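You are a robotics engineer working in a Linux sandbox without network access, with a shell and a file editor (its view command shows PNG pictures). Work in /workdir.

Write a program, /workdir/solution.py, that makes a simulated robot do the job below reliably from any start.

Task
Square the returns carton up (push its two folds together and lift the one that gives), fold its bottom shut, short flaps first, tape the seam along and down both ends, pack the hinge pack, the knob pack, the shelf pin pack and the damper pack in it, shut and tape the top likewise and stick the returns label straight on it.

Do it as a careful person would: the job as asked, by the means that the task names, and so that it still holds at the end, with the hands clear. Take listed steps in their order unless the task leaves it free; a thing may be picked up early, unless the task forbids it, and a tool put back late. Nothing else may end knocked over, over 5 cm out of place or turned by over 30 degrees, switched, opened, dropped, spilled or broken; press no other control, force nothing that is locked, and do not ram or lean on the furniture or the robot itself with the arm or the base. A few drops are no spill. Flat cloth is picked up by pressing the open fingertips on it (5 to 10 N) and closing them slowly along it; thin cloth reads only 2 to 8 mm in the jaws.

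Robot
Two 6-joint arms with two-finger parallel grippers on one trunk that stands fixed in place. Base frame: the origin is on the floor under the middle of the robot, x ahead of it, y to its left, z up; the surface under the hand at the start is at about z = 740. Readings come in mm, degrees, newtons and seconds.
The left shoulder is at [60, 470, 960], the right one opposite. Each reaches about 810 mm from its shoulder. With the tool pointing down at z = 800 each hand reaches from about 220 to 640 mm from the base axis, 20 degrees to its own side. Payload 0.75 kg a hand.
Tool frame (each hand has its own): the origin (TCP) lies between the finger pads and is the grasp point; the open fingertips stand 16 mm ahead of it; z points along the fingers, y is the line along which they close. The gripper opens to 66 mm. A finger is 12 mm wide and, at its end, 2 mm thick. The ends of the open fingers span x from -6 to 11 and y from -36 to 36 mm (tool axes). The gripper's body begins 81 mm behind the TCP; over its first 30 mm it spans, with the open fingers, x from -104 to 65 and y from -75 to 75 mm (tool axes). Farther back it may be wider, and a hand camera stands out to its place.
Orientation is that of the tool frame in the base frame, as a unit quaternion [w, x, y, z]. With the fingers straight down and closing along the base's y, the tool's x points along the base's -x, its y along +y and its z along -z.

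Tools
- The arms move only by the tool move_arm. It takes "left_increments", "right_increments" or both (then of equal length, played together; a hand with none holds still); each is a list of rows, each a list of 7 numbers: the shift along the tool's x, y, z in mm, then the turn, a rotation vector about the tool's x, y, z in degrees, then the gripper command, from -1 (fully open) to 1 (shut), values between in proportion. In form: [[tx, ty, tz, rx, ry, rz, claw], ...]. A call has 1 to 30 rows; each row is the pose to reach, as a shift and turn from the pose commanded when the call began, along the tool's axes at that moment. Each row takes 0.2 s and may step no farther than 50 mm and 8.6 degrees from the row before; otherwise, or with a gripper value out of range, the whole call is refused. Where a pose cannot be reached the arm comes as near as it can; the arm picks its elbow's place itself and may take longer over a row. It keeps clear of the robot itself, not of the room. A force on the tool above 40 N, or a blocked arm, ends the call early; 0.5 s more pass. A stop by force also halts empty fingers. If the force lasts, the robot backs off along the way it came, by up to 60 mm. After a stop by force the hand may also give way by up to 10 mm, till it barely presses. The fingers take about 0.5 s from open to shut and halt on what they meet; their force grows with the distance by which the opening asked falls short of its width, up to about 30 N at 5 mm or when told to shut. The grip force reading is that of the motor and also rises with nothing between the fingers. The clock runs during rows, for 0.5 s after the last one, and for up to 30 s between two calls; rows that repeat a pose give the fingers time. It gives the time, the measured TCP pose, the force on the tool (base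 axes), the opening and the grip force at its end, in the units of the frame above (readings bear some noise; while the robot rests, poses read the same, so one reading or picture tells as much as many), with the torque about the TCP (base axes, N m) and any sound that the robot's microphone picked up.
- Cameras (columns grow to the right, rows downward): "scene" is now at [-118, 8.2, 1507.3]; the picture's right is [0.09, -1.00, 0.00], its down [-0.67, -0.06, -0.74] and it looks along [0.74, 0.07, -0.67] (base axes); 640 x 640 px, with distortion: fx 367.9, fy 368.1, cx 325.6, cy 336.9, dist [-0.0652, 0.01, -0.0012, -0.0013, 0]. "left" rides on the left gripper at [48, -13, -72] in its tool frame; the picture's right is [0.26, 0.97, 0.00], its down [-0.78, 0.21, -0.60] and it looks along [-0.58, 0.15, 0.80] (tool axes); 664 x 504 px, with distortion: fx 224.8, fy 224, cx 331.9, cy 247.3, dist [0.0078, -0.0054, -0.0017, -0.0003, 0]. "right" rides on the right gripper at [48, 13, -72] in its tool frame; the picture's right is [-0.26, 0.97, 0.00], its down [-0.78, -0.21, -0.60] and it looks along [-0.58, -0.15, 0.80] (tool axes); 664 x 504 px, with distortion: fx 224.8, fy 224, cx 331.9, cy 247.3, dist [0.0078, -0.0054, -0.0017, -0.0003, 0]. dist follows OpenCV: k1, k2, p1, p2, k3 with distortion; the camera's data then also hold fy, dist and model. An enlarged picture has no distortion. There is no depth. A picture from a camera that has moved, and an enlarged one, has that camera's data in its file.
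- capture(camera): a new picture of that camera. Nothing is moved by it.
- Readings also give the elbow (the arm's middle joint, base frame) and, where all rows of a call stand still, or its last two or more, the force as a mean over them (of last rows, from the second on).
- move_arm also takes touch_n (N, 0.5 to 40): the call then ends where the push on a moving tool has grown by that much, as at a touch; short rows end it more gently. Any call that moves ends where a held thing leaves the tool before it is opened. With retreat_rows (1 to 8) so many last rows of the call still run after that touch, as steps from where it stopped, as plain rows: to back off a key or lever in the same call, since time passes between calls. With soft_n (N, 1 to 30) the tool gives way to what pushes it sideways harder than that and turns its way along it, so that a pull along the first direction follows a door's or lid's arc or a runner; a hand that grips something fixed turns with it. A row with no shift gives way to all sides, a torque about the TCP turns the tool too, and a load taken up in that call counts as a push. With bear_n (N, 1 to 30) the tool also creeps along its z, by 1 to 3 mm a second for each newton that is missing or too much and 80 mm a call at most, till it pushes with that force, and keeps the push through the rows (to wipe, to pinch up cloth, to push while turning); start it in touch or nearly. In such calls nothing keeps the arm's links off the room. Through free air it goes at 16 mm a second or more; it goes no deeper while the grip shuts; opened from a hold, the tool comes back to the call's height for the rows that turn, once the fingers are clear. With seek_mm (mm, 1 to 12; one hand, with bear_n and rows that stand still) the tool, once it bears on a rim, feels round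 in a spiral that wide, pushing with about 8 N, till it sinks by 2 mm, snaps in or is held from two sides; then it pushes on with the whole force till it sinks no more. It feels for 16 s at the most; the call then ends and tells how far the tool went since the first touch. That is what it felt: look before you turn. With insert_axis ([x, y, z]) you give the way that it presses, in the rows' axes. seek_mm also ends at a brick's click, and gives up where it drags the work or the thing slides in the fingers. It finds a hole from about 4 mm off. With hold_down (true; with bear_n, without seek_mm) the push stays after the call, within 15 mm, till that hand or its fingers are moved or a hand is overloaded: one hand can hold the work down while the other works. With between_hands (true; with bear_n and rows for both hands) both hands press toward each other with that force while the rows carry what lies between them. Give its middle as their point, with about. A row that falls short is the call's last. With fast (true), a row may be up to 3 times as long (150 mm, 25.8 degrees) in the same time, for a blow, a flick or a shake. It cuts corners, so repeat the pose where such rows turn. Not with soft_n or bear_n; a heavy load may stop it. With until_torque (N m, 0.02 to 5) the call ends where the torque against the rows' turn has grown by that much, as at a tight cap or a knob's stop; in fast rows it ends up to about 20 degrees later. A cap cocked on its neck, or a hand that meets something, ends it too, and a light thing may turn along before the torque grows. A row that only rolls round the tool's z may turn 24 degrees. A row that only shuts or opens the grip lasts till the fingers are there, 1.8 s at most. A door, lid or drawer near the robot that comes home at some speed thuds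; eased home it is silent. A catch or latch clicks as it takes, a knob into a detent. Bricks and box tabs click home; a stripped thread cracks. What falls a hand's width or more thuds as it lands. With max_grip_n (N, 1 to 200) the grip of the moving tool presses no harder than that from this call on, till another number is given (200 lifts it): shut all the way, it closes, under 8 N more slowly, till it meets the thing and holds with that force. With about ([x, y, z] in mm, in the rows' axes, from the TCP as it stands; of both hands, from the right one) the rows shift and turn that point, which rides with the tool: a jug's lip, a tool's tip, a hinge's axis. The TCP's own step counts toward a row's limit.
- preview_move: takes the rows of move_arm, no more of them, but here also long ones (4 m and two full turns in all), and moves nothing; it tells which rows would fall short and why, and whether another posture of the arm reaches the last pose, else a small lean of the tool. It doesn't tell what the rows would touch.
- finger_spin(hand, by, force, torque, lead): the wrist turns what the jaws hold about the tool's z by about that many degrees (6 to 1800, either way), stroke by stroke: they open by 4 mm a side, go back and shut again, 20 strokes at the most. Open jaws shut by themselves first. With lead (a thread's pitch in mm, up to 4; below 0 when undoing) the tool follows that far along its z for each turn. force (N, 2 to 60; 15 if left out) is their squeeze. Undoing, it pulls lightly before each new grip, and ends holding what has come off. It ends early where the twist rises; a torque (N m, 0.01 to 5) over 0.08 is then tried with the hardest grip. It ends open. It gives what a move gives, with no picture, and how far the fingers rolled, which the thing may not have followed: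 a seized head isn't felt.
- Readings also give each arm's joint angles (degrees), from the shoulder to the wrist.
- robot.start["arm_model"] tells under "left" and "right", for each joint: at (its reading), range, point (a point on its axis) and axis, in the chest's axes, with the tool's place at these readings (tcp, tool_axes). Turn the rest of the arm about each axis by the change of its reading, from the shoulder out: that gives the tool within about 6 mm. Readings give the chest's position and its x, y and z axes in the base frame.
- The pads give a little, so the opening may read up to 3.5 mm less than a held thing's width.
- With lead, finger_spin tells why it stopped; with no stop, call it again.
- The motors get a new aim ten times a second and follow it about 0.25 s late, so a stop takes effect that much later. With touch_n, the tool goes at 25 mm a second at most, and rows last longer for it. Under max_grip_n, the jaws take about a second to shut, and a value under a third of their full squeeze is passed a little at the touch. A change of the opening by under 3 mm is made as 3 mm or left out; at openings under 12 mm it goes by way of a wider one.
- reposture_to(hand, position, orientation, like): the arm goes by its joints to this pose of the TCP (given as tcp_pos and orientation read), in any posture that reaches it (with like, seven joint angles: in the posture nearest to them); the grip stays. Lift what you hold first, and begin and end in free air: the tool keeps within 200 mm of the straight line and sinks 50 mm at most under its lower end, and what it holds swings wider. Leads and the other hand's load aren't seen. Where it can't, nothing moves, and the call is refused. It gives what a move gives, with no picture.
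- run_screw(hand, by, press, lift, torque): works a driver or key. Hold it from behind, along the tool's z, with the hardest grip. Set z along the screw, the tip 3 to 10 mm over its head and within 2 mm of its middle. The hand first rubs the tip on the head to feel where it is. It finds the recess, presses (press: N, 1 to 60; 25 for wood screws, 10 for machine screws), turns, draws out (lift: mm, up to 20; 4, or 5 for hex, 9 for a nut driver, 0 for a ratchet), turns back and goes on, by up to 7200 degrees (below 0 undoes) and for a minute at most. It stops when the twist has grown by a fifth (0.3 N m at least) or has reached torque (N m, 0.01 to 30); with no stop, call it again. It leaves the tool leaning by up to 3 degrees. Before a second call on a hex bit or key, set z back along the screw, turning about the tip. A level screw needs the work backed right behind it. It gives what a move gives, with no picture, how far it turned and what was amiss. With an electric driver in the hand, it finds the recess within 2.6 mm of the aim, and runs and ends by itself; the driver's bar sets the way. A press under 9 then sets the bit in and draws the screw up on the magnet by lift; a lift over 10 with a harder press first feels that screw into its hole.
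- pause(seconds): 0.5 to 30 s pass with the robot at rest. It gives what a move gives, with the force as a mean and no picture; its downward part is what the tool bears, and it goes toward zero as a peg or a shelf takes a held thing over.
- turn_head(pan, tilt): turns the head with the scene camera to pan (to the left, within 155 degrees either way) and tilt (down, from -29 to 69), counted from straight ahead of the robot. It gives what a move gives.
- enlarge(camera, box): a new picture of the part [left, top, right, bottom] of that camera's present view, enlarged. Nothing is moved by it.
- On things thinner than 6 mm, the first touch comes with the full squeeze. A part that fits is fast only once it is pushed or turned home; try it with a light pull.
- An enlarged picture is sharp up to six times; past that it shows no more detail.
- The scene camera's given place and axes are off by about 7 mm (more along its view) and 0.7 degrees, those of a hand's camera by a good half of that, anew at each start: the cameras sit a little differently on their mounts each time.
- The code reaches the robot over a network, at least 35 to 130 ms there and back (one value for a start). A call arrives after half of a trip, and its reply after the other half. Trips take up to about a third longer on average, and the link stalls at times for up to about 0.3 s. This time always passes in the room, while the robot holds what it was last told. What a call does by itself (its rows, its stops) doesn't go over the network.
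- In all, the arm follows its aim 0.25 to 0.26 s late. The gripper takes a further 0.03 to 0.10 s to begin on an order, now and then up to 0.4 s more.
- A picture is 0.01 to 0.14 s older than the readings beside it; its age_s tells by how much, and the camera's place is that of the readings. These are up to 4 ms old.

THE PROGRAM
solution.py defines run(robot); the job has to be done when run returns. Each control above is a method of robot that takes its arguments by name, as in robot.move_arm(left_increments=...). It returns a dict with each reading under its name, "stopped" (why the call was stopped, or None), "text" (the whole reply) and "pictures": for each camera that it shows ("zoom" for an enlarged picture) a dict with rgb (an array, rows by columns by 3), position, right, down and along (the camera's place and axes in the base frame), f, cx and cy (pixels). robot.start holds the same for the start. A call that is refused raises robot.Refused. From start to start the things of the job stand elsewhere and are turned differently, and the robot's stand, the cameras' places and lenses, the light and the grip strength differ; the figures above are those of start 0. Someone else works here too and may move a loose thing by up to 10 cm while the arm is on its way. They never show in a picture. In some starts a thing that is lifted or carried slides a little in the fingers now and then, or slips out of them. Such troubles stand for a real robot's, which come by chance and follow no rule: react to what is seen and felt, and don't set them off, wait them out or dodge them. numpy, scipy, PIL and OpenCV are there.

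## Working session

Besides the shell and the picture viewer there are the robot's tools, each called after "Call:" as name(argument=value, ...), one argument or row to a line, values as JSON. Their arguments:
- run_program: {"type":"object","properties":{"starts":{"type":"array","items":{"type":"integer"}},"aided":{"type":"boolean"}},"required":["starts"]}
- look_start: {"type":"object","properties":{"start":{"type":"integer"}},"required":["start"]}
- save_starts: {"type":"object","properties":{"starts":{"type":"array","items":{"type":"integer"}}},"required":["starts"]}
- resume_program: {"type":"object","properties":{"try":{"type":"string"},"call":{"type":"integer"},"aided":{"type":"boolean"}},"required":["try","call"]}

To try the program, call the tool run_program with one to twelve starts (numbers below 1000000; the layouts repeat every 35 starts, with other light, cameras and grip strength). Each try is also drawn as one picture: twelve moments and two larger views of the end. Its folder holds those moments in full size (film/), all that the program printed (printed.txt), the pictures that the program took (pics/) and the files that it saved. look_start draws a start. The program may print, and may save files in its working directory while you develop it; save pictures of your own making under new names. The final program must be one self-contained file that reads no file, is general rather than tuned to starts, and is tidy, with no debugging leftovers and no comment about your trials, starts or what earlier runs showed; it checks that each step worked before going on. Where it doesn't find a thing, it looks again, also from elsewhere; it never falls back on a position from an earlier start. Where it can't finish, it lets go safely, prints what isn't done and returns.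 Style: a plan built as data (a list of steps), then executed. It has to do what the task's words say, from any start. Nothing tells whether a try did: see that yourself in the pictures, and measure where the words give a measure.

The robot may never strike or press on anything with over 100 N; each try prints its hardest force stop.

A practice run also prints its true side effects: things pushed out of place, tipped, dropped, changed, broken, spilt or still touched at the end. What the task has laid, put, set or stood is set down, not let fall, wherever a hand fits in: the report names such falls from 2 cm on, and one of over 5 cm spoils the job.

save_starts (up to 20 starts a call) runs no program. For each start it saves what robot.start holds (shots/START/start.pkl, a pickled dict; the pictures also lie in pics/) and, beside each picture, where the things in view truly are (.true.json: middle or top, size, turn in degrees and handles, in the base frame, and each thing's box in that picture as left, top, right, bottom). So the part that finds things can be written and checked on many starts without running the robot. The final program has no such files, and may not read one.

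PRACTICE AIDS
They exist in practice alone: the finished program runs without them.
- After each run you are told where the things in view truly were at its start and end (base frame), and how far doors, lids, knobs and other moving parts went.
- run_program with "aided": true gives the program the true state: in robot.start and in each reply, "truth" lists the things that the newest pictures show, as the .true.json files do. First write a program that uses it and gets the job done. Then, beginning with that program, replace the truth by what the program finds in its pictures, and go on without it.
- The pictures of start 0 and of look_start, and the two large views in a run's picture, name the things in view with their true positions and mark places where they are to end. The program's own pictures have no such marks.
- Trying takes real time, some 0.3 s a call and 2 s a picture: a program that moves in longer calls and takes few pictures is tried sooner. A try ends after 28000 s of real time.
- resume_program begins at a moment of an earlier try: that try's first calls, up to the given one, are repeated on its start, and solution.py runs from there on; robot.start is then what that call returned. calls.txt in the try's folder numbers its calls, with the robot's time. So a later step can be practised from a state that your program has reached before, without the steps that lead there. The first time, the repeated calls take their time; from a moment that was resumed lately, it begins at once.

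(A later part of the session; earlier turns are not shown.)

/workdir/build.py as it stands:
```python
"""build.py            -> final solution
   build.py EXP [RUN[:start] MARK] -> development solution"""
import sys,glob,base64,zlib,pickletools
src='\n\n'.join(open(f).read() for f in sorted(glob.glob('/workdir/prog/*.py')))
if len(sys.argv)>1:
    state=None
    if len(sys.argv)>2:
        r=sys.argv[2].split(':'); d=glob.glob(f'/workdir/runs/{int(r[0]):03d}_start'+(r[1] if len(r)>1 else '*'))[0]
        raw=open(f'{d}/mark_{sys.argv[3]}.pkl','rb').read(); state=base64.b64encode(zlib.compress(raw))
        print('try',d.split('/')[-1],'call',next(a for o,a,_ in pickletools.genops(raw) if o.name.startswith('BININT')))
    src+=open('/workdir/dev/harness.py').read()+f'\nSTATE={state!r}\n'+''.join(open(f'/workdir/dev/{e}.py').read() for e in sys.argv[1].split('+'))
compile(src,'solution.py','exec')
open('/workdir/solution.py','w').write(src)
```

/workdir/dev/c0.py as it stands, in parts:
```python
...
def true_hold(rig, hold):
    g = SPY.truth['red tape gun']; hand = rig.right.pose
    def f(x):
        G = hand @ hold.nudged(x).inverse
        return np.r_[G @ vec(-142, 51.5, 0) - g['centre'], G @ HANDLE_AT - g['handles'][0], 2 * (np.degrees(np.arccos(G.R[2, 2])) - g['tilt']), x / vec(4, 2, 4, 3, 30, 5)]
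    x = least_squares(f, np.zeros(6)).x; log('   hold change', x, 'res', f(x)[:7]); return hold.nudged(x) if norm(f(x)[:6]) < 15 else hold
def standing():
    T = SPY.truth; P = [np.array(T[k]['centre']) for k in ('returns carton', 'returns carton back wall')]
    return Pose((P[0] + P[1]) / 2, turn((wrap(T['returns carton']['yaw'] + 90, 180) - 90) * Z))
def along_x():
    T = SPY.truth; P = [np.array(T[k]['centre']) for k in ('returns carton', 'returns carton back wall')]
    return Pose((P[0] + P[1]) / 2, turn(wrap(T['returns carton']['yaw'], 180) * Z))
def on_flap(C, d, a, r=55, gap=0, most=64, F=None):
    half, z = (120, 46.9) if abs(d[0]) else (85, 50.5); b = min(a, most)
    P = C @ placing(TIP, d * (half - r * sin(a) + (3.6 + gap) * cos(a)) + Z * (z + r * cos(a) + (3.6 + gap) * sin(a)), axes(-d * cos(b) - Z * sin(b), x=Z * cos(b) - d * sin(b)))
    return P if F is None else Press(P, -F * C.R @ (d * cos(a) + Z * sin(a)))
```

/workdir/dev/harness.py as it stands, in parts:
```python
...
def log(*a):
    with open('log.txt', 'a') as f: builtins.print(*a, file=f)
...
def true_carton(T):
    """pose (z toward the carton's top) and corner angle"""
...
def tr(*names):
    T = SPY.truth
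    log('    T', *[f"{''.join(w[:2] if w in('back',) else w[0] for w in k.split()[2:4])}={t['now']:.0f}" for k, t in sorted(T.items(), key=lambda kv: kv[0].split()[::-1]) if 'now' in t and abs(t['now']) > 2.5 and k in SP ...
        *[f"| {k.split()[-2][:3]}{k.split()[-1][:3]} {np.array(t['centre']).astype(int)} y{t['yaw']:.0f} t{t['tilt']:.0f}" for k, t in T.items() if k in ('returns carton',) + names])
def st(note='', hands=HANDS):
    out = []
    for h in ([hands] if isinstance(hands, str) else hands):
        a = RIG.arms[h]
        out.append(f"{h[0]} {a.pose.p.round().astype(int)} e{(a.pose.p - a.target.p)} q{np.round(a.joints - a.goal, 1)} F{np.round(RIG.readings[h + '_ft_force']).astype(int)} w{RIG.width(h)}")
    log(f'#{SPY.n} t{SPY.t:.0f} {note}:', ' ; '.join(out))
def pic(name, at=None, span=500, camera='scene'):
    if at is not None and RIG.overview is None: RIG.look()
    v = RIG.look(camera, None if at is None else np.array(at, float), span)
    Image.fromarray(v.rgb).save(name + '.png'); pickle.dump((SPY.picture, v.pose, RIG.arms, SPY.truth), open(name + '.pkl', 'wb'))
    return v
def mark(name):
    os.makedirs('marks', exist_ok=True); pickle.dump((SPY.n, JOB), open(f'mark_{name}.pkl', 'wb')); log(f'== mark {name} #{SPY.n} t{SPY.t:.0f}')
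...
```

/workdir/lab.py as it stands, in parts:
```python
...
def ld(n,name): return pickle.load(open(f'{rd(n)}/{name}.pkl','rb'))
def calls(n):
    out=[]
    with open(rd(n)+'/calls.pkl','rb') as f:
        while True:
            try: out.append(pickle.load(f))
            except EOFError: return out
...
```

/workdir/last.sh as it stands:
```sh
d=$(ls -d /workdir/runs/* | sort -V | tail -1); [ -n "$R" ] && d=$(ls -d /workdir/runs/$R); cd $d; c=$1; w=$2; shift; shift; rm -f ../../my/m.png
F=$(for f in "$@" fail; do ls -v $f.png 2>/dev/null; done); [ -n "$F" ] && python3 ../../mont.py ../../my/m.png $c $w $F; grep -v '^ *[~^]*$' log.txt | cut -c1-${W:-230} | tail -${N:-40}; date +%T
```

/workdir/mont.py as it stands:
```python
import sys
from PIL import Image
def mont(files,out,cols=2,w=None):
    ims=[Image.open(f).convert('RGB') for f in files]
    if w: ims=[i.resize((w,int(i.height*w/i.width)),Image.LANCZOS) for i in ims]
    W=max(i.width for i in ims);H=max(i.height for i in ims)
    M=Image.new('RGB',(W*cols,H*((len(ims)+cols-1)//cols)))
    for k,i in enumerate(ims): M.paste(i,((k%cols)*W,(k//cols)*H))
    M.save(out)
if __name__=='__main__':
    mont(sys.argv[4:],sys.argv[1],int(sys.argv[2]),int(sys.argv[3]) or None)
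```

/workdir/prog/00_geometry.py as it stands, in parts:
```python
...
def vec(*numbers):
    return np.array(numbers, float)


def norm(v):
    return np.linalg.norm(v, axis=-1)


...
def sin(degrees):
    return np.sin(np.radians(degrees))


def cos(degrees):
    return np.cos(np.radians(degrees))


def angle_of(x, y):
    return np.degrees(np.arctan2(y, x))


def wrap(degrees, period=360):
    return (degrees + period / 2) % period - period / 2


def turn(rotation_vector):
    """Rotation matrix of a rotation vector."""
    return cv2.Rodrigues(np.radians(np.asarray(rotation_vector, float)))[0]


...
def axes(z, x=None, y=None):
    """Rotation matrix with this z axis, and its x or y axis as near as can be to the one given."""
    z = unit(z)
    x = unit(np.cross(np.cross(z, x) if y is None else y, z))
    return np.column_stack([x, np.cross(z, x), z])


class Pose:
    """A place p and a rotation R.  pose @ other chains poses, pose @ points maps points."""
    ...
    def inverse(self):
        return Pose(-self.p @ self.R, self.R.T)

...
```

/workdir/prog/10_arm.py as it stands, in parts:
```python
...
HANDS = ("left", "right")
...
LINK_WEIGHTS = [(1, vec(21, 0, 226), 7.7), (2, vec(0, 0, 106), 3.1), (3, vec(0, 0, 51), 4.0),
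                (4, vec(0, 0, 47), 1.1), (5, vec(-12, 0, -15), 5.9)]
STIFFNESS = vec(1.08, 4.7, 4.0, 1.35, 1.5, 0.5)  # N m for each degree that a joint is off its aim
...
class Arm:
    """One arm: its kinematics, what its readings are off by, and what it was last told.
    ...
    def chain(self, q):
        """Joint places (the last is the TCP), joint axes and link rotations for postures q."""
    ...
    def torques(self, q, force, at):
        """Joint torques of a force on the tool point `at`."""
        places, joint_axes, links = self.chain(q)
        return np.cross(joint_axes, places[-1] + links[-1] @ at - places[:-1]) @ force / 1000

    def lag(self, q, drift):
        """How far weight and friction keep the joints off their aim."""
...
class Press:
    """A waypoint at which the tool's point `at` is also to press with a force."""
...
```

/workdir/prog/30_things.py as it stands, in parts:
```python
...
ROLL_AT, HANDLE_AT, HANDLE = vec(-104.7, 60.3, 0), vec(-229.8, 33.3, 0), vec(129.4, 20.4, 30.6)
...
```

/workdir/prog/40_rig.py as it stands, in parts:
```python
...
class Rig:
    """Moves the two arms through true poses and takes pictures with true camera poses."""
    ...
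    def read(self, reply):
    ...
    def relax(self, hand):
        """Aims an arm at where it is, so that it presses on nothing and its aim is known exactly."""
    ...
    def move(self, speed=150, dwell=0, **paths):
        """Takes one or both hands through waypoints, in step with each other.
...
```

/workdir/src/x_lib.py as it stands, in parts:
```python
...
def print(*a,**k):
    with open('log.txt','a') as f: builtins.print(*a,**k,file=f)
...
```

View /workdir/my/m.png

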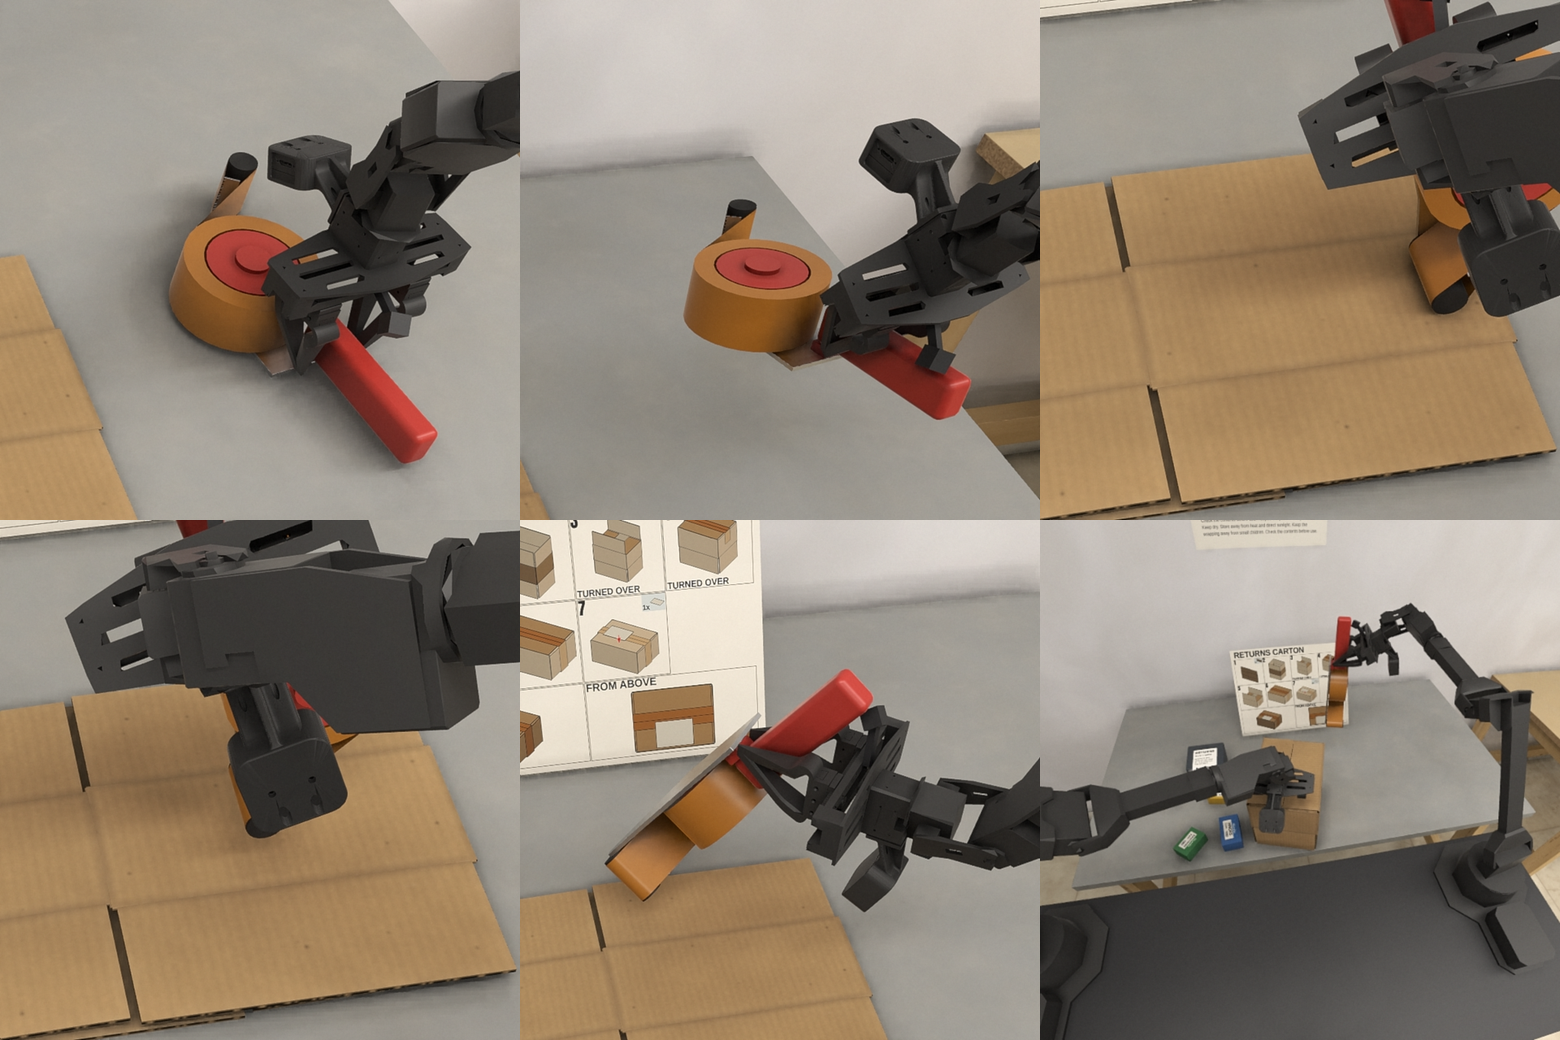

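```bash
cd /workdir && cat >> dev/c0.py <<'EOF'
GUN_BALLS = np.array([(0, 0, z, 15) for z in (-15, 0, 15)] + [(-30, 15, z, 22) for z in (-9, 9)] + [(*(ROLL_AT + 28 * vec(cos(a), sin(a), 0)), 30) for a in range(0, 360, 60)] + [(x, 33, 0, 19) for x in range(-280, -160, 28)])
def carry_gun(rig, hold): rig.right.carried = np.column_stack([hold.inverse @ GUN_BALLS[:, :3], GUN_BALLS[:, 3]])
def roller(C, hold, x, z, th, F=None):
    P = C @ Pose((x, 0, z), axes(-Y, x=cos(th) * X - sin(th) * Z)) @ hold
    return P if F is None else Press(P, C.R @ np.asarray(F, float), hold.inverse.p)
def gun_now(C, hold):
    h = true_hold(RIG, hold); G = C.inverse @ RIG.right.pose @ h.inverse
    log('   roller', G.p, 'th', angle_of(G.R[0, 0], -G.R[2, 0]).round(1), 'n', np.degrees(G.R[:, 2]), [k for k in SPY.fresh if 'carton' not in k and 'pack' not in k])
EOF
cat > dev/t1.py <<'EOF'
def experiment(job, rig):
    pic('s'); C = along_x(); hold = job.hold; carry_gun(rig, hold); hold = true_hold(rig, hold)
    R = lambda *a: roller(C, hold, *a)
    def show(k): st(k); tr(); gun_now(C, hold); pic(k, C @ vec(60, 0, 60), 380)
    rig.move(right=R(165, 4, 92)); rig.move(speed=40, right=R(138, 4, 92)); show('b0')
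    rig.move(speed=40, dwell=2, right=R(135.6, 4, 92, -5 * X)); show('b1'); mark('wall')
    rig.move(speed=40, right=R(135.6, 50, 92, -5 * X)); show('b2')
    arc = [R(121.6 + 14 * cos(a), 52.1 + 14 * sin(a), 92 - a / 9, -6 * vec(cos(a), 0, sin(a))) for a in range(0, 91, 15)]
    rig.move(speed=30, right=arc); show('b3')
    rig.move(speed=40, right=R(70, 66.1, 82, -7 * Z)); show('b4')
    rig.move(speed=40, right=R(30, 66.1, 86, -7 * Z)); show('b5'); mark('half')
EOF
python3 build.py c0+t1 37 gun && python3 dry.py
```

```text
try 037_start0 call 110
```

Call:
resume_program(
  try="037_start0",
  call=110,
  aided=true,
)

```text
start 0: the program ran to its end; ended at 272 s after 5 calls; force stops 1, the hardest at 40 N; side effects: returns carton back bottom is still touched; returns carton front bottom is still touched; returns gun is still touched; picture: runs/038_start0/film.png
truly, at the start (base frame, mm): returns carton middle [450.0, -65.0, 742.0], turned -90.0 degrees; hinge pack middle [348.0, 120.0, 759.0], turned -171.0 degrees; returns carton inside top [405.0, -65.0, 828.0], turned -90.0 degrees; knob pack middle [331.0, 227.0, 758.0], turned 142.0 degrees; shelf pin pack middle [495.0, 147.0, 755.0], turned -100.0 degrees; damper pack middle [528.0, 309.0, 756.0], turned 36.0 degrees; returns label middle [595.0, 180.0, 815.0], turned -90.0 degrees; returns carton front bottom flap middle [356.0, -65.0, 742.0], turned to 0.0 degrees (shut 90.0, open 0.0); returns carton left bottom flap middle [360.0, -30.0, 749.0], turned to 0.0 degrees (shut 90.0, open 0.0); returns carton back bottom flap middle [356.0, -235.0, 752.0], turned to 0.0 degrees (shut 90.0, open 0.0); label feeder middle [621.0, 180.0, 777.0], turned -90.0 degrees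; returns carton left wall middle [450.0, -30.0, 749.0], turned to 2.0 degrees (shut 90.0, open 0.0); returns carton back wall middle [450.0, -235.0, 752.0], turned to 178.0 degrees (shut 90.0, open 0.0); returns carton left top flap middle [540.0, -30.0, 749.0], turned to 0.0 degrees (shut 90.0, open 0.0); returns carton front top flap middle [544.0, -65.0, 742.0], turned to 0.0 degrees (shut 90.0, open 0.0); returns carton back top flap middle [544.0, -235.0, 752.0], turned to 0.0 degrees (shut 90.0, open 0.0)
truly, at the end (base frame, mm): returns carton middle [376.0, -151.0, 876.0], turned -16.0 degrees; hinge pack middle [349.0, 114.0, 759.0], turned -175.0 degrees; knob pack middle [331.0, 227.0, 758.0], turned 142.0 degrees; shelf pin pack middle [495.0, 147.0, 755.0], turned -100.0 degrees; returns label middle [595.0, 180.0, 815.0], turned -90.0 degrees; returns carton left bottom flap middle [327.0, -49.0, 922.0], turned to 91.8 degrees (shut 90.0, open 0.0); red tape gun middle [597.0, -125.0, 959.0], turned -159.0 degrees; returns carton left wall middle [286.0, -36.0, 876.0], turned to 87.7 degrees (shut 90.0, open 0.0); returns carton front bottom flap middle [388.0, -110.0, 928.0], turned to 89.1 degrees (shut 90.0, open 0.0); returns carton back bottom flap middle [418.0, -28.0, 928.0], turned to 88.8 degrees (shut 90.0, open 0.0); returns carton right bottom flap middle [479.0, -88.0, 921.0], turned to 92.5 degrees (shut 90.0, open 0.0); returns carton back wall middle [429.0, 14.0, 876.0], turned to 92.3 degrees (shut 90.0, open 0.0); returns carton right wall middle [520.0, -101.0, 876.0], turned to 87.7 degrees (shut 90.0, open 0.0); returns carton left top flap middle [285.0, -36.0, 787.0], turned to -0.2 degrees (shut 90.0, open 0.0); returns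 carton front top flap middle [377.0, -149.0, 783.0], turned to 2.6 degrees (shut 90.0, open 0.0); returns carton back top flap middle [430.0, 15.0, 783.0], turned to -1.1 degrees (shut 90.0, open 0.0)
truly, parts that move: returns carton front bottom flap turns from 90 (shut) to 0 (open) degrees: 0 at the start, -1.4 to 90.3 on the way, 89.1 at the end; returns carton left bottom flap turns from 90 (shut) to 0 (open) degrees: 0 at the start, 0 to 103.7 on the way, 91.8 at the end; returns carton back bottom flap turns from 90 (shut) to 0 (open) degrees: 0 at the start, -1.5 to 90.3 on the way, 88.8 at the end; returns carton left wall turns from 90 (shut) to 0 (open) degrees: 2 at the start, 2 to 87.8 on the way, 87.7 at the end; returns carton back wall turns from 90 (shut) to 0 (open) degrees: 178 at the start, 92.2 to 178 on the way, 92.3 at the end; returns carton left top flap turns from 90 (shut) to 0 (open) degrees: 0 at the start, -0.2 to 0 on the way, -0.2 at the end; returns carton front top flap turns from 90 (shut) to 0 (open) degrees: 0 at the start, -0.4 to 2.6 on the way, 2.6 at the end; returns carton back top flap turns from 90 (shut) to 0 (open) degrees: 0 at the start, -1.1 to 1.5 on the way, -1.1 at the end
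```

```bash
cd /workdir && ./last.sh 3 450 'b?'
```

```text
   hold change [-0.1 -0.2 -0.1 -0.8 -0.1  0.5] res [-0.6 -0.1  2.5  0.5  0.1 -2.5  0.2]
#113 move_arm: stopped in row 6 (right hand): the force on the tool passed its limit at 40 N (the readings are from after the stop); the commanded pose is now the measured one
Traceback (most recent call last):
  File "solution.py", line 865, in run
    try: experiment(JOB, RIG)
  File "solution.py", line 912, in experiment
    rig.move(right=R(165, 4, 92)); rig.move(speed=40, right=R(138, 4, 92)); show('b0')
  File "solution.py", line 852, in _checked_move
    out = _move(s, *a, **k); (c, r), (d, e) = s.left.balls(s.left.goal), s.right.balls(s.right.goal)
  File "solution.py", line 642, in move
    self.play({hand: aims + aims[-1:] * dwell * (k == calls - 1) for hand, aims in rows.items()})
  File "solution.py", line 619, in play
    raise Trouble(f"a move ended early ({reason})")
sol.Trouble: a move ended early (stopped in row 6 (right hand): the force on the tool passed its limit at 40 N (the readings are from after the stop); the commanded pose is now the measured one)
    T bab=89 fb=89 lb=92 rb=92 ft=3 lw=88 | retcar [ 376 -151  876] y-16 t90
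03:41:10
```

View /workdir/my/m.png

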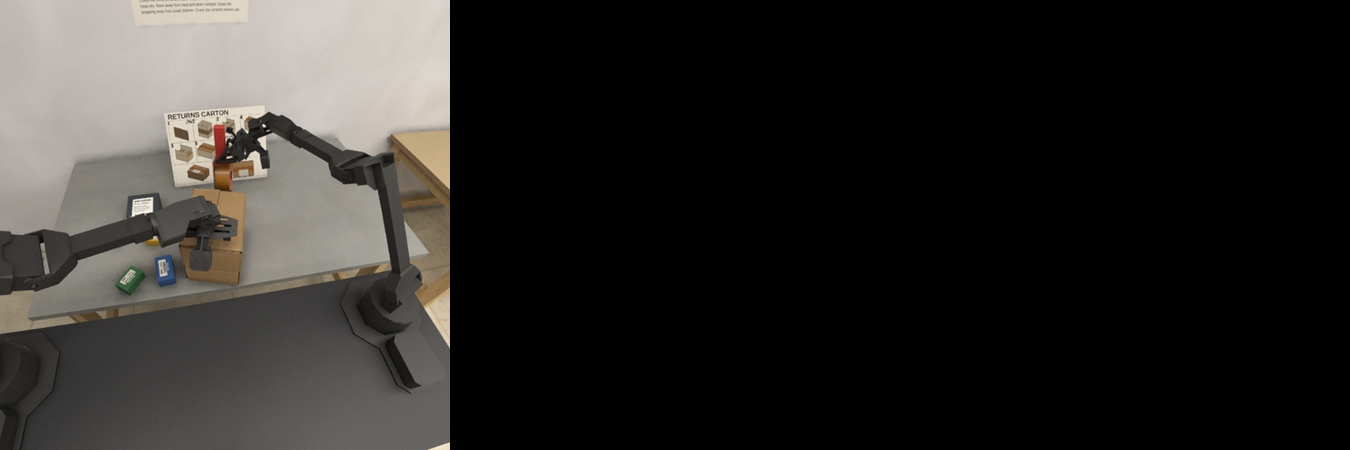

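```bash
cd /workdir && python3 - <<'EOF'
import re
s=open('dev/c0.py').read()
a=s.index('def standing'); b=s.index('def on_flap')
s=s[:a]+'''def upright(yaw):
    P = true_carton({k: SPY.truth[k] for k in SPY.fresh})
    return Pose(P.p, turn((wrap(P.yaw - yaw, 180) + yaw) * Z))
def standing(): return upright(-90)
def along_x(): return upright(0)
'''+s[b:]
open('dev/c0.py','w').write(s)
EOF
python3 - <<'EOF'
exec(open('/workdir/lab.py').read())
T=ld(37,'b6')[3]; P=true_carton(T); print(P.p,P.R,P.yaw)
c=calls(38); print([t['name'] for t in c[0][3]['truth']]); P=true_carton({t['name']:t for t in c[0][3]['truth']}); print(P.p,P.R,P.yaw)
EOF
python3 build.py c0+t1 37 gun
```

```text
[402.5 -67.7 876.3] [[-1.   0.3 -0. ]
 [ 0.3  1.   0. ]
 [ 0.   0.  -1. ]] 163.9101725686775
['returns carton', 'hinge pack', 'knob pack', 'shelf pin pack', 'returns label', 'returns carton left bottom flap', 'red tape gun', 'returns carton left wall', 'returns carton front bottom flap', 'returns carton back bottom flap', 'returns carton back wall', 'returns carton right bottom flap', 'returns carton left top flap', 'returns carton front top flap', 'returns carton back top flap', 'returns carton right wall']
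[402.4 -68.4 876.3] [[-1.   0.3 -0. ]
 [ 0.3  1.  -0. ]
 [ 0.  -0.  -1. ]] 163.4819885152556
try 037_start0 call 110
```

```bash
cd /workdir && python3 - <<'EOF'
exec(open('/workdir/lab.py').read())
c=calls(38)
for n,name,k,r in c:
    T={t['name']:t for t in r['truth']}
    print(n,name,r['right_tcp_pos'],r['right_joint angles'],r['right_ft_force'],T['red tape gun']['centre'],T['red tape gun']['handles'],T['returns carton back wall']['centre'])
    if name=='move_arm': print(np.array(k['right_increments'])[[0,-1]],len(k['right_increments']))
EOF
```

```text
Traceback (most recent call last):
  File "<stdin>", line 5, in <module>
KeyError: 'right_tcp_pos'
```

```bash
cd /workdir && python3 - <<'EOF'
exec(open('/workdir/lab.py').read())
c=calls(38)
for n,name,k,r in c:
    T={t['name']:t for t in r['truth']}
    print(n,name,r.get('right_tcp_pos'),r.get('right_joint angles'),r.get('right_ft_force'),T['red tape gun']['centre'],T['red tape gun']['handles'],T['returns carton back wall']['centre'])
    if name=='move_arm': print(np.array(k['right_increments'])[[0,-1]],len(k['right_increments']))
EOF
```

```text
111 capture None None None [626.0, -248.0, 1064.0] [[608.0, -244.0, 1157.0]] [429.0, 14.0, 876.0]
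112 move_arm [604.6, -123.4, 1066.5] [21.2, 37.7, 0.0, 48.4, 46.1, 61.5, 121.1] [-5.2, -1.6, -5.4] [618.0, -129.0, 1017.0] [[602.0, -124.0, 1111.0]] [429.0, 14.0, 876.0]
[[ -2.2  -4.3  13.1   0.2  -0.5   0.6   1. ]
 [ 23.  -43.2 118.3  -0.3  -0.2   2.7   1. ]] 7
113 move_arm [588.1, -116.7, 1009.2] [22.5, 37.5, 0.0, 57.7, 47.0, 58.1, 119.0] [-6.8, -1.4, -4.7] [597.0, -124.0, 959.0] [[589.0, -116.0, 1054.0]] [429.0, 14.0, 876.0]
[[  7.7  -6.4  -8.   -0.2   0.6  -0.6   1. ]
 [ 10.9 -32.  -13.2  -0.3   1.1  -0.6   1. ]] 6
114 reposture_to [588.1, -117.3, 1008.8] [22.5, 37.5, 0.0, 57.7, 46.9, 58.2, 119.1] [-6.0, -2.2, -6.0] [597.0, -125.0, 959.0] [[589.0, -116.0, 1054.0]] [429.0, 14.0, 876.0]
115 capture None None None [597.0, -125.0, 959.0] [[589.0, -116.0, 1054.0]] [429.0, 14.0, 876.0]
```

```bash
cd /workdir && ls runs/038_start0/film runs/038_start0/pics; cat runs/038_start0/calls.txt | tail -8 | cut -c1-200; python3 - <<'EOF'
exec(open('/workdir/lab.py').read())
c=calls(38)
print(c[2][3]['text']); print(np.array(c[2][2]['right_increments']))
EOF
```

```text
runs/038_start0/film:
00_159s.png
01_170s.png
02_180s.png
03_189s.png
04_200s.png
05_211s.png
06_241s.png
07_255s.png
08_267s.png
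09_267s.png
10_272s.png
11_272s.png

runs/038_start0/pics:
147_scene.json
147_scene.png
148_scene.json
148_scene.png
152_scene.json
152_scene.png
108 261.0 s capture
109 266.8 s move_arm
110 266.8 s capture
111 266.9 s capture
112 269.3 s move_arm
113 270.9 s move_arm
114 271.7 s reposture_to
115 271.7 s capture
t: 270.9
left_tcp_pos: [323.3, -41.6, 943.6]
left_orientation: [0.046, 0.973, -0.109, 0.196]
left_ft_force: [-2.3, 3.8, 4.5]
left_ft_torque: [-0.09, -0.01, -0.01]
left_gripper_width: 65.6
left_grip_force: 0.0
left_joint angles: [68.7, 35.7, 0.0, 62.2, -18.9, 67.5, -119.1]
left_elbow: [140.9, 262.1, 1169.0]
right_tcp_pos: [588.1, -116.7, 1009.2]
right_orientation: [-0.287, 0.75, 0.5, 0.324]
right_ft_force: [-6.8, -1.4, -4.7]
right_ft_torque: [0.1, 0.04, -0.1]
right_gripper_width: 21.8
right_grip_force: 30.3
right_joint angles: [22.5, 37.5, 0.0, 57.7, 47.0, 58.1, 119.0]
right_elbow: [271.9, -381.9, 1162.0]
right joints allow a turn about the tool's z of: [50.0, -290.0]
chest position: [0.1, -0.1, 960.2]
chest axes: [[1.0, 0.0, 0.0001], [0.0, 1.0, -0.0001], [-0.0001, 0.0001, 1.0]]
head pan, tilt: [-9.9, 52.0]
stops so far: 1, the hardest at 40 N
stopped in row 6 (right hand): the force on the tool passed its limit at 40 N (the readings are from after the stop); the commanded pose is now the measured one
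[[  7.7  -6.4  -8.   -0.2   0.6  -0.6   1. ]
 [ 12.6 -15.1 -13.3  -0.3   1.1  -0.8   1. ]
 [ 12.1 -21.1 -13.3  -0.3   1.1  -0.7   1. ]
 [ 11.4 -27.1 -13.2  -0.3   1.1  -0.7   1. ]
 [ 11.1 -30.5 -13.2  -0.3   1.1  -0.6   1. ]
 [ 10.9 -32.  -13.2  -0.3   1.1  -0.6   1. ]]
```

View /workdir/runs/038_start0/film.png

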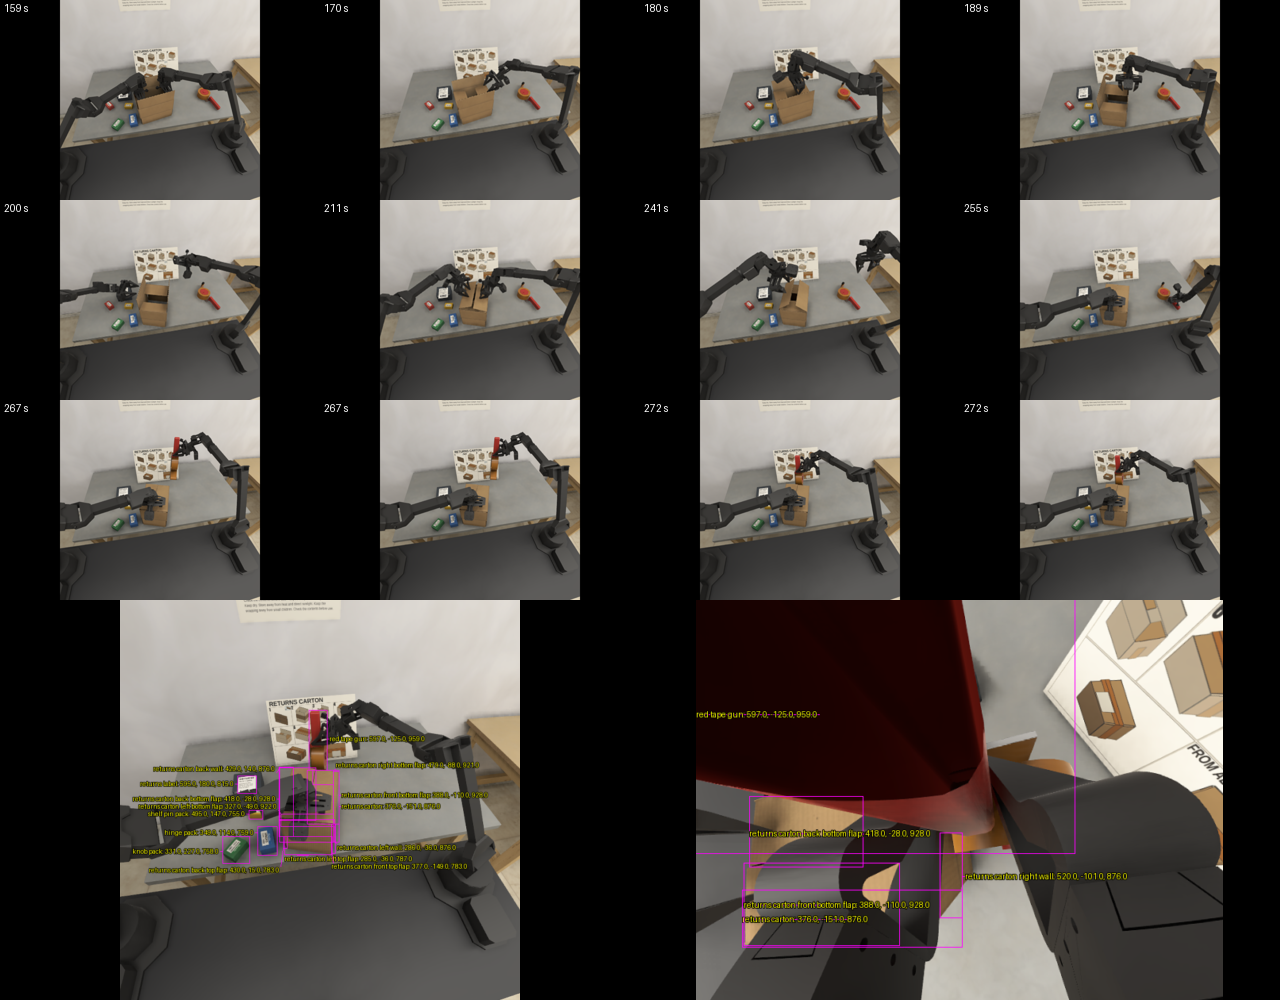

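```bash
cd /workdir && cat >> dev/harness.py <<'EOF'
def felt(arm, q, drift, effort=0):
    places, ax, links = arm.chain(q)
    J = np.hstack([np.cross(ax, places[-1] - places[:-1]) / 1000, ax])
    tau = (arm.lag(q, np.zeros(6)) - arm.lag(q, drift)) * STIFFNESS + effort - (arm.torques(q, -arm.load[0] * Z, arm.load[1]) if arm.load else 0)
    return -np.linalg.solve(J.T @ J + 1e-4 * np.eye(6), J.T @ tau)[:3]
_aim_for = Rig.aim_for; PEAK = {}
def _checked_aim(arm, state):
    out = _aim_for(arm, state); PEAK[arm.name] = max(PEAK.get(arm.name, 0), norm(felt(arm, arm.goal, arm.drift, arm.effort))); return out
Rig.aim_for = staticmethod(_checked_aim)
_play = Rig.play
def _checked_play(s, *a, **k):
    for h, f in PEAK.items():
        if f > 29: log(f'    !! #{SPY.n + 1} {h} may feel {f:.0f} N')
    PEAK.clear(); return _play(s, *a, **k)
Rig.play = _checked_play
EOF
python3 build.py c0+t1 37 gun; python3 dry.py; python3 - <<'EOF'
exec(open('/workdir/lab.py').read())
# readings in free air against the friction model, using the direction each joint last went
rows=[]
for run in (7,):
  try:
    import tools
  except Exception as e: print(e)
for run in (11,22,33,35,37,38):
    last={}
    for n,name,k,r in calls(run):
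        for h in HANDS:
            if h+'_tcp_pos' not in r: continue
            q=np.delete(r[h+'_joint angles'],2)
            if h in last and h+'_increments' in k and np.abs(q-last[h])[1:3].min()>1:
                f=np.array(r[h+'_ft_force']); p=felt(Arm(h),q,np.sign(q-last[h]))
                if norm(p)>14 or norm(f)>16: print(run,n,h,q.round(),f,p)
            last[h]=q
EOF
```

```text
try 037_start0 call 110
    !! #112 right may feel 51 N
    !! #113 right may feel 46 N
    !! #115 right may feel 44 N
    !! #117 right may feel 48 N
    !! #119 right may feel 48 N
    !! #121 right may feel 35 N
    !! #123 right may feel 30 N
11 27 right [ 48.  11. 117. -72.  50. -92.] [-3.  -5.3  2.7] [ -8.87 -11.42   4.07]
11 29 right [ 54.  18. 106. -67.  56. -94.] [-2.1 -5.9  2.1] [ -8.83 -13.46   4.  ]
11 33 right [  56.   19.   97.  -61.   60. -100.] [-3.1 -6.3 -4.2] [ -9.31 -15.18   2.45]
11 35 right [ 58.  25.  95. -64.  60. -96.] [-1.1 -3.5  5.8] [ -9.15 -14.29   5.55]
11 37 right [  61.   32.   82.  -61.   65. -101.] [-3.3 -6.8  3.9] [-10.04 -19.06   3.44]
22 32 left [  26.   35.   99.   86.   51. -122.] [ 5.4 -2.9 -4.8] [12.7  -7.31 -9.7 ]
22 34 left [ 25.  50.  98. 115.  76. -59.] [ 1.9 -0.7  1.7] [-11.12   4.93  12.8 ]
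22 40 left [ 27.  38. 100. 114.  72. -11.] [ 4.8  6.6 -5.5] [ 12.24  -6.13 -10.88]
22 40 right [  8.  33. 113. 100.  83. -15.] [ 5.5 -9.6 -4.5] [ 11.26   0.32 -10.72]
22 45 left [ 21.  42. 109. 112.  79.  29.] [ 5.  -1.5 -4.1] [  9.95  -4.97 -11.62]
33 32 left [  26.   35.   99.   86.   51. -123.] [ 5.4 -2.9 -4.8] [12.66 -7.32 -9.71]
33 40 left [ 36.  43. 117. 136.  76. -74.] [ 3.8  4.5 -6.3] [  6.81  -3.56 -13.42]
33 40 right [ 11.  40. 132. 112.  86. -80.] [ 2.5 -7.7 -3. ] [  4.35  -0.43 -13.55]
33 43 left [ 28.  27. 104. 108.  63.  49.] [-5.   8.9  2.5] [-14.35   6.25   7.21]
33 43 right [ 10.  20. 116.  95.  76.  45.] [-5.2 -7.1  1.7] [-13.16  -1.02   7.5 ]
33 47 left [ 38.  25.  84.  50.  50. 106.] [-7.1 10.2  5.6] [-16.12  13.41   1.52]
33 48 left [ 43.  33.  63.  22.  66. 132.] [-5.6 10.   7.6] [-20.73  20.01  -2.46]
33 48 right [ 32.  16.  91.  27.  59. 114.] [-2.2 -4.9  7.4] [-15.89 -10.27  -0.17]
33 49 left [ 30.  24. 100.  92.  53.  63.] [ 0.7 -1.2  2.4] [15.18 -8.36 -4.93]
33 50 left [ 32.  19. 109. 100.  48.  58.] [ 6.3 -3.1 -1.9] [13.93 -7.23 -5.3 ]
33 50 right [ 15.  19. 109.  82.  68.  57.] [-5.6 -0.6  0.6] [-14.76  -3.4    5.3 ]
33 51 left [ 49.  37.  58.  10.  75. 145.] [-3.7  2.7  3.1] [-20.77  24.19  -2.83]
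33 51 right [ 38.  24.  80.  13.  68. 122.] [-2.4 -2.5  5. ] [-16.07 -13.38   0.79]
33 53 left [ 36.  18. 100.  69.  40.  90.] [ 5.6 -4.7 -1.2] [ 14.42 -10.67  -2.22]
33 53 right [ 20.  16. 103.  64.  60.  75.] [0.4 0.1 2.3] [15.66  5.68 -2.66]
33 54 left [ 38.  16. 102.  70.  37.  90.] [ 5.5 -3.2 -1.3] [14.05 -9.83 -3.  ]
33 54 right [ 20.  18. 100.  63.  63.  74.] [-6.  -2.1 -0.1] [-16.23  -4.9    3.26]
33 55 left [ 49.  37.  61.  10.  72. 148.] [-0.2 -0.6  7.7] [-19.13  22.74  -1.36]
33 55 right [ 38.  26.  80.  13.  67. 118.] [2.8 1.6 6.7] [-16.86 -13.62   0.38]
33 57 left [ 40.  17.  98.  56.  38. 105.] [ 5.5 -4.8 -1. ] [ 13.99 -11.92  -1.35]
33 57 right [22. 17. 96. 56. 62. 82.] [ 4.7  2.7 -1.1] [16.55  6.85 -1.59]
33 59 left [ 49.  36.  65.  10.  69. 147.] [  6.3 -10.2   2.7] [-18.18  21.42  -0.17]
33 59 right [ 37.  26.  82.  14.  65. 118.] [0.3 3.1 5.7] [-16.59 -13.17   1.1 ]
33 61 left [ 41.  19.  93.  44.  41. 117.] [ 6.2 -5.5 -0.2] [ 14.27 -13.05  -0.68]
33 61 right [25. 18. 94. 48. 61. 89.] [ 7.   3.4 -1. ] [16.56  7.93 -1.09]
33 63 left [ 48.  36.  68.  10.  66. 146.] [ 6.  -9.8  1.4] [-17.34  20.12   0.65]
33 63 right [ 36.  26.  84.  14.  63. 117.] [0.9 4.  4.4] [-16.3  -12.6    1.75]
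33 65 left [ 43.  21.  86.  33.  46. 127.] [ 6.4 -6.3 -0.8] [ 14.83 -14.4   -0.16]
33 65 right [27. 18. 91. 40. 61. 96.] [ 7.3  3.4 -0.4] [16.72  8.94 -0.5 ]
33 67 left [ 48.  34.  71.  10.  64. 144.] [  5.2 -12.8   3.2] [-16.72  19.05   0.93]
33 67 right [ 36.  26.  85.  14.  62. 117.] [ 5.9 11.2  6.7] [-16.2  -12.4    1.86]
33 69 left [ 44.  24.  81.  26.  52. 134.] [ 5.8 -5.9 -0.6] [ 15.38 -15.65   0.39]
33 69 right [ 30.  20.  87.  33.  63. 103.] [7.4 4.5 0.3] [16.28 10.43 -0.89]
35 56 left [ 48.  34.  66.  11.  67. 146.] [-4.1  4.6  3.5] [-17.87  20.51  -0.46]
35 56 right [ 36.  25.  83.  16.  65. 116.] [-3.1 -1.5  5.1] [-16.74 -12.78   0.69]
35 58 left [ 40.  18.  96.  50.  39. 110.] [ 5.6 -5.4 -1.6] [ 14.05 -12.28  -1.19]
35 58 right [23. 17. 96. 52. 61. 85.] [ 6.   2.1 -0.9] [16.5   7.23 -1.49]
35 59 left [ 44.  23.  83.  25.  51. 135.] [-4.9  3.5 -1. ] [-15.07  15.37  -0.28]
35 59 right [ 30.  20.  87.  33.  63. 101.] [-7.2 -3.6 -0.4] [-17.14 -10.12   0.09]
35 60 left [ 48.  34.  67.  11.  66. 147.] [-5.   3.9  4.9] [-17.61  20.23  -0.39]
35 60 right [ 36.  26.  82.  16.  65. 115.] [-5.5 -3.4  4. ] [-17.04 -12.89   0.8 ]
35 63 left [ 40.  18.  96.  50.  38. 111.] [ 5.8 -4.5 -1.2] [ 14.05 -12.21  -1.18]
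35 63 right [23. 19. 94. 52. 62. 85.] [ 6.2  2.5 -0.8] [16.89  7.32 -1.55]
35 64 left [ 44.  23.  83.  25.  50. 136.] [-4.8  4.8 -1.1] [-14.9   15.32  -0.18]
35 64 right [ 29.  21.  86.  33.  64. 100.] [-6.  -2.1 -0.8] [-17.44 -10.17  -0.02]
35 65 left [ 51.  43.  53.   2.  84. 152.] [-4.7  1.9  1. ] [-21.77  27.2   -1.27]
35 65 right [ 41.  31.  75.   1.  73. 124.] [-6.2 -0.9  2.6] [-17.35 -15.51   1.22]
35 67 left [ 40.  17.  97.  50.  37. 111.] [ 6.2 -5.2 -1.2] [ 13.85 -12.23  -1.21]
35 67 right [23. 20. 93. 52. 63. 84.] [ 6.2  2.9 -0.6] [17.12  7.42 -1.5 ]
35 68 left [ 44.  23.  83.  25.  50. 137.] [-4.6  5.2 -1. ] [-14.84  15.33  -0.19]
35 68 right [ 29.  21.  86.  34.  64. 100.] [-6.2 -2.9 -0.6] [-17.44 -10.17   0.08]
35 69 left [ 52.  51.  40.  -2.  97. 153.] [-6.   6.  -0.2] [-30.38  39.03  -4.13]
35 69 right [ 43.  34.  71.  -6.  79. 127.] [-6.5 -2.   0.1] [-17.82 -17.16   1.24]
35 71 left [ 40.  17.  97.  50.  37. 112.] [ 4.9 -4.8 -1. ] [ 13.78 -12.24  -1.15]
35 71 right [23. 20. 93. 52. 63. 84.] [ 5.8  3.8 -0.7] [17.16  7.43 -1.52]
35 72 left [ 45.  22.  84.  24.  50. 138.] [-4.8  4.6 -0.3] [-14.71  15.37  -0.25]
35 72 right [ 29.  21.  85.  33.  65. 100.] [-7.1 -3.4 -1. ] [-17.7  -10.22   0.03]
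37 75 right [38. 23. 64. 27. 88. 28.] [-6.2 -5.6 -4. ] [-20.53 -16.04  -6.65]
37 76 right [ 55.  26.  55.   2.  97. -44.] [6.2 9.  2.5] [-17.28 -25.01 -10.38]
37 80 right [  45.   19.   76.    2.   84. -118.] [-6.3 -5.5 -2.9] [14.97 15.68  3.68]
37 84 left [26. 40. 86. 99. 81. 56.] [-4.9  2.   1.3] [-16.72   9.2    7.75]
37 85 right [  23.    7.  100.  -30.    8. -133.] [ 5.7  3.9 -0.5] [16.57  6.68  1.62]
37 87 right [  24.   13.  137.  -52.  -73. -155.] [-6.1 -4.1  2.6] [-8.91 -5.52  9.57]
37 89 left [ 38.  36.  64.  48.  66. 102.] [-2.3  8.7  5. ] [-21.82  18.19  -0.47]
37 89 right [  35.    5.  112. -129.  -36.  -70.] [-4.  -6.9  3.5] [-11.8   -9.82   1.49]
37 90 left [ 45.  45.  43.  26.  78. 121.] [1.9 1.4 7.5] [-31.81  32.72  -7.04]
37 90 right [  42.   14.   96. -161.  -51.  -39.] [-4.4 -5.1  5.2] [-12.97 -12.4    0.19]
37 94 left [35. 34. 74. 68. 64. 84.] [ 6.6 -4.4 -1. ] [ 20.24 -13.98  -1.88]
37 94 right [  31.    2.  123.  -92.  -38. -109.] [ 5.7  3.1 -1.2] [12.47  6.84 -2.58]
37 100 left [  68.   35.   49.  -17.   80. -125.] [-2.2  6.8 -1.5] [-13.39  34.44  -9.24]
37 109 right [  8.  32.  50.  50.  74. 112.] [-9.2 -1.7 -6.9] [-35.17  -4.84 -10.7 ]
37 111 right [ 21.  40.  42.  45.  64. 121.] [-9.9 -4.  -6.8] [-41.75 -16.85 -10.84]
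```

```bash
cd /workdir && python3 - <<'EOF'
s=open('dev/harness.py').read()
s=s[:s.index('def felt')]
s+='''def strain(arm, q):
    places, ax, links = arm.chain(q)
    t = sum(w * np.cross(ax[1], places[k] + links[k] @ p - places[1])[2] for k, p, w in LINK_WEIGHTS) / 1000
    return -t + (arm.torques(q, -arm.load[0] * Z, arm.load[1])[1] if arm.load else 0)
'''
open('dev/harness.py','w').write(s)
EOF
cat > dev/t0.py <<'EOF'
def experiment(job, rig):
    pic('s'); a = rig.right
    def go(d, name):
        try: rig.move(speed=80, dwell=2, right=a.goal + vec(*d))
        except Trouble as e: log('trouble')
        log(name, a.joints, (a.joints - a.goal), 'strain', strain(a, a.joints).round(1), rig.readings['right_ft_force']); return abs(a.joints - a.goal).max() < 1
    go((-12, 0, 0, 0, 0, 0), 'waist')
    for k in range(4):
        ok = go((0, -2.5, 0, 0, 0, 0), 'lift')
        if ok: break
        rig.relax('right'); go((0, 0, 5, 0, 8, 0), 'fold')
    if ok:
        for k in range(8):
            go((0, 5.5, -5, 0, -5, 0), 'out')
            if not go((0, -2.5, 0, 0, 0, 0), 'lift'): break
    pic('b0')
EOF
python3 build.py c0+t0 37 gun; python3 dry.py
```

```text
try 037_start0 call 110
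```

Call:
resume_program(
  try="037_start0",
  call=110,
  aided=true,
)

```text
start 0: the program ran to its end; ended at 280 s after 8 calls; force stops 0; side effects: returns carton back bottom is still touched; returns carton front bottom is still touched; returns gun is still touched; picture: runs/039_start0/film.png
truly, at the start (base frame, mm): returns carton middle [450.0, -65.0, 742.0], turned -90.0 degrees; hinge pack middle [348.0, 120.0, 759.0], turned -171.0 degrees; returns carton inside top [405.0, -65.0, 828.0], turned -90.0 degrees; knob pack middle [331.0, 227.0, 758.0], turned 142.0 degrees; shelf pin pack middle [495.0, 147.0, 755.0], turned -100.0 degrees; damper pack middle [528.0, 309.0, 756.0], turned 36.0 degrees; returns label middle [595.0, 180.0, 815.0], turned -90.0 degrees; returns carton front bottom flap middle [356.0, -65.0, 742.0], turned to 0.0 degrees (shut 90.0, open 0.0); returns carton left bottom flap middle [360.0, -30.0, 749.0], turned to 0.0 degrees (shut 90.0, open 0.0); returns carton back bottom flap middle [356.0, -235.0, 752.0], turned to 0.0 degrees (shut 90.0, open 0.0); label feeder middle [621.0, 180.0, 777.0], turned -90.0 degrees; returns carton left wall middle [450.0, -30.0, 749.0], turned to 2.0 degrees (shut 90.0, open 0.0); returns carton back wall middle [450.0, -235.0, 752.0], turned to 178.0 degrees (shut 90.0, open 0.0); returns carton left top flap middle [540.0, -30.0, 749.0], turned to 0.0 degrees (shut 90.0, open 0.0); returns carton front top flap middle [544.0, -65.0, 742.0], turned to 0.0 degrees (shut 90.0, open 0.0); returns carton back top flap middle [544.0, -235.0, 752.0], turned to 0.0 degrees (shut 90.0, open 0.0)
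truly, at the end (base frame, mm): returns carton middle [376.0, -151.0, 876.0], turned -16.0 degrees; hinge pack middle [349.0, 114.0, 759.0], turned -175.0 degrees; returns carton inside top [400.0, -68.0, 921.0], turned -16.0 degrees; knob pack middle [331.0, 227.0, 758.0], turned 142.0 degrees; shelf pin pack middle [495.0, 147.0, 755.0], turned -100.0 degrees; returns label middle [595.0, 180.0, 815.0], turned -90.0 degrees; returns carton left bottom flap middle [327.0, -49.0, 922.0], turned to 91.8 degrees (shut 90.0, open 0.0); red tape gun middle [724.0, -384.0, 1082.0], turned 0.0 degrees; returns carton left wall middle [285.0, -35.0, 876.0], turned to 87.7 degrees (shut 90.0, open 0.0); returns carton front bottom flap middle [388.0, -109.0, 927.0], turned to 90.3 degrees (shut 90.0, open 0.0); returns carton back bottom flap middle [418.0, -27.0, 927.0], turned to 90.3 degrees (shut 90.0, open 0.0); returns carton back wall middle [429.0, 14.0, 876.0], turned to 92.3 degrees (shut 90.0, open 0.0); returns carton right bottom flap middle [479.0, -88.0, 921.0], turned to 92.5 degrees (shut 90.0, open 0.0); returns carton left top flap middle [285.0, -35.0, 787.0], turned to -0.2 degrees (shut 90.0, open 0.0); returns carton front top flap middle [377.0, -149.0, 783.0], turned to 2.5 degrees (shut 90.0, open 0.0); returns carton back top flap middle [430.0, 15.0, 783.0], turned to -1.1 degrees (shut 90.0, open 0.0)
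truly, parts that move: returns carton front bottom flap turns from 90 (shut) to 0 (open) degrees: 0 at the start, 0 to 90.3 on the way, 90.3 at the end; returns carton left bottom flap turns from 90 (shut) to 0 (open) degrees: 0 at the start, 0 to 91.8 on the way, 91.8 at the end; returns carton back bottom flap turns from 90 (shut) to 0 (open) degrees: 0 at the start, 0 to 90.3 on the way, 90.3 at the end; returns carton left wall turns from 90 (shut) to 0 (open) degrees: 2 at the start, 2 to 87.7 on the way, 87.7 at the end; returns carton back wall turns from 90 (shut) to 0 (open) degrees: 178 at the start, 92.3 to 178 on the way, 92.3 at the end; returns carton left top flap turns from 90 (shut) to 0 (open) degrees: 0 at the start, -0.2 to 0 on the way, -0.2 at the end; returns carton front top flap turns from 90 (shut) to 0 (open) degrees: 0 at the start, 0 to 2.5 on the way, 2.5 at the end; returns carton back top flap turns from 90 (shut) to 0 (open) degrees: 0 at the start, -1.1 to 0 on the way, -1.1 at the end
```

```bash
cd /workdir && ./last.sh 3 450 'b?'
```

```text
waist [ -4.1  32.6  48.9  50.3  74.5 112.8] [-0.1  0.9 -0.8  0.4 -0.1  0.5] strain 10.0 [5.6, -0.2, -0.8]
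lift [ -4.1  29.3  49.4  50.3  74.5 112.9] [-0.1  0.1 -0.3  0.3 -0.1  0.5] strain 9.7 [7.1, 0.8, -4.0]
out [ -4.1  34.5  45.6  50.5  69.2 112.1] [-0.1 -0.2  0.9  0.5 -0.3 -0.2] strain 10.3 [-11.1, 0.0, -6.9]
lift [ -4.1  31.8  45.   50.5  69.  112.4] [-0.1 -0.4  0.4  0.5 -0.5  0.1] strain 10.1 [6.7, -1.0, -3.4]
out [ -4.1  39.   37.9  50.2  65.1 113.2] [-0.1  1.3 -1.8  0.2  0.5  0.9] strain 10.8 [-12.6, 1.5, -9.1]
lift [ -4.1  38.7  38.6  50.2  64.7 113.3] [-0.1  3.5 -1.1  0.2  0.1  0.9] strain 10.8 [28.4, -3.0, -3.0]
03:46:42
```

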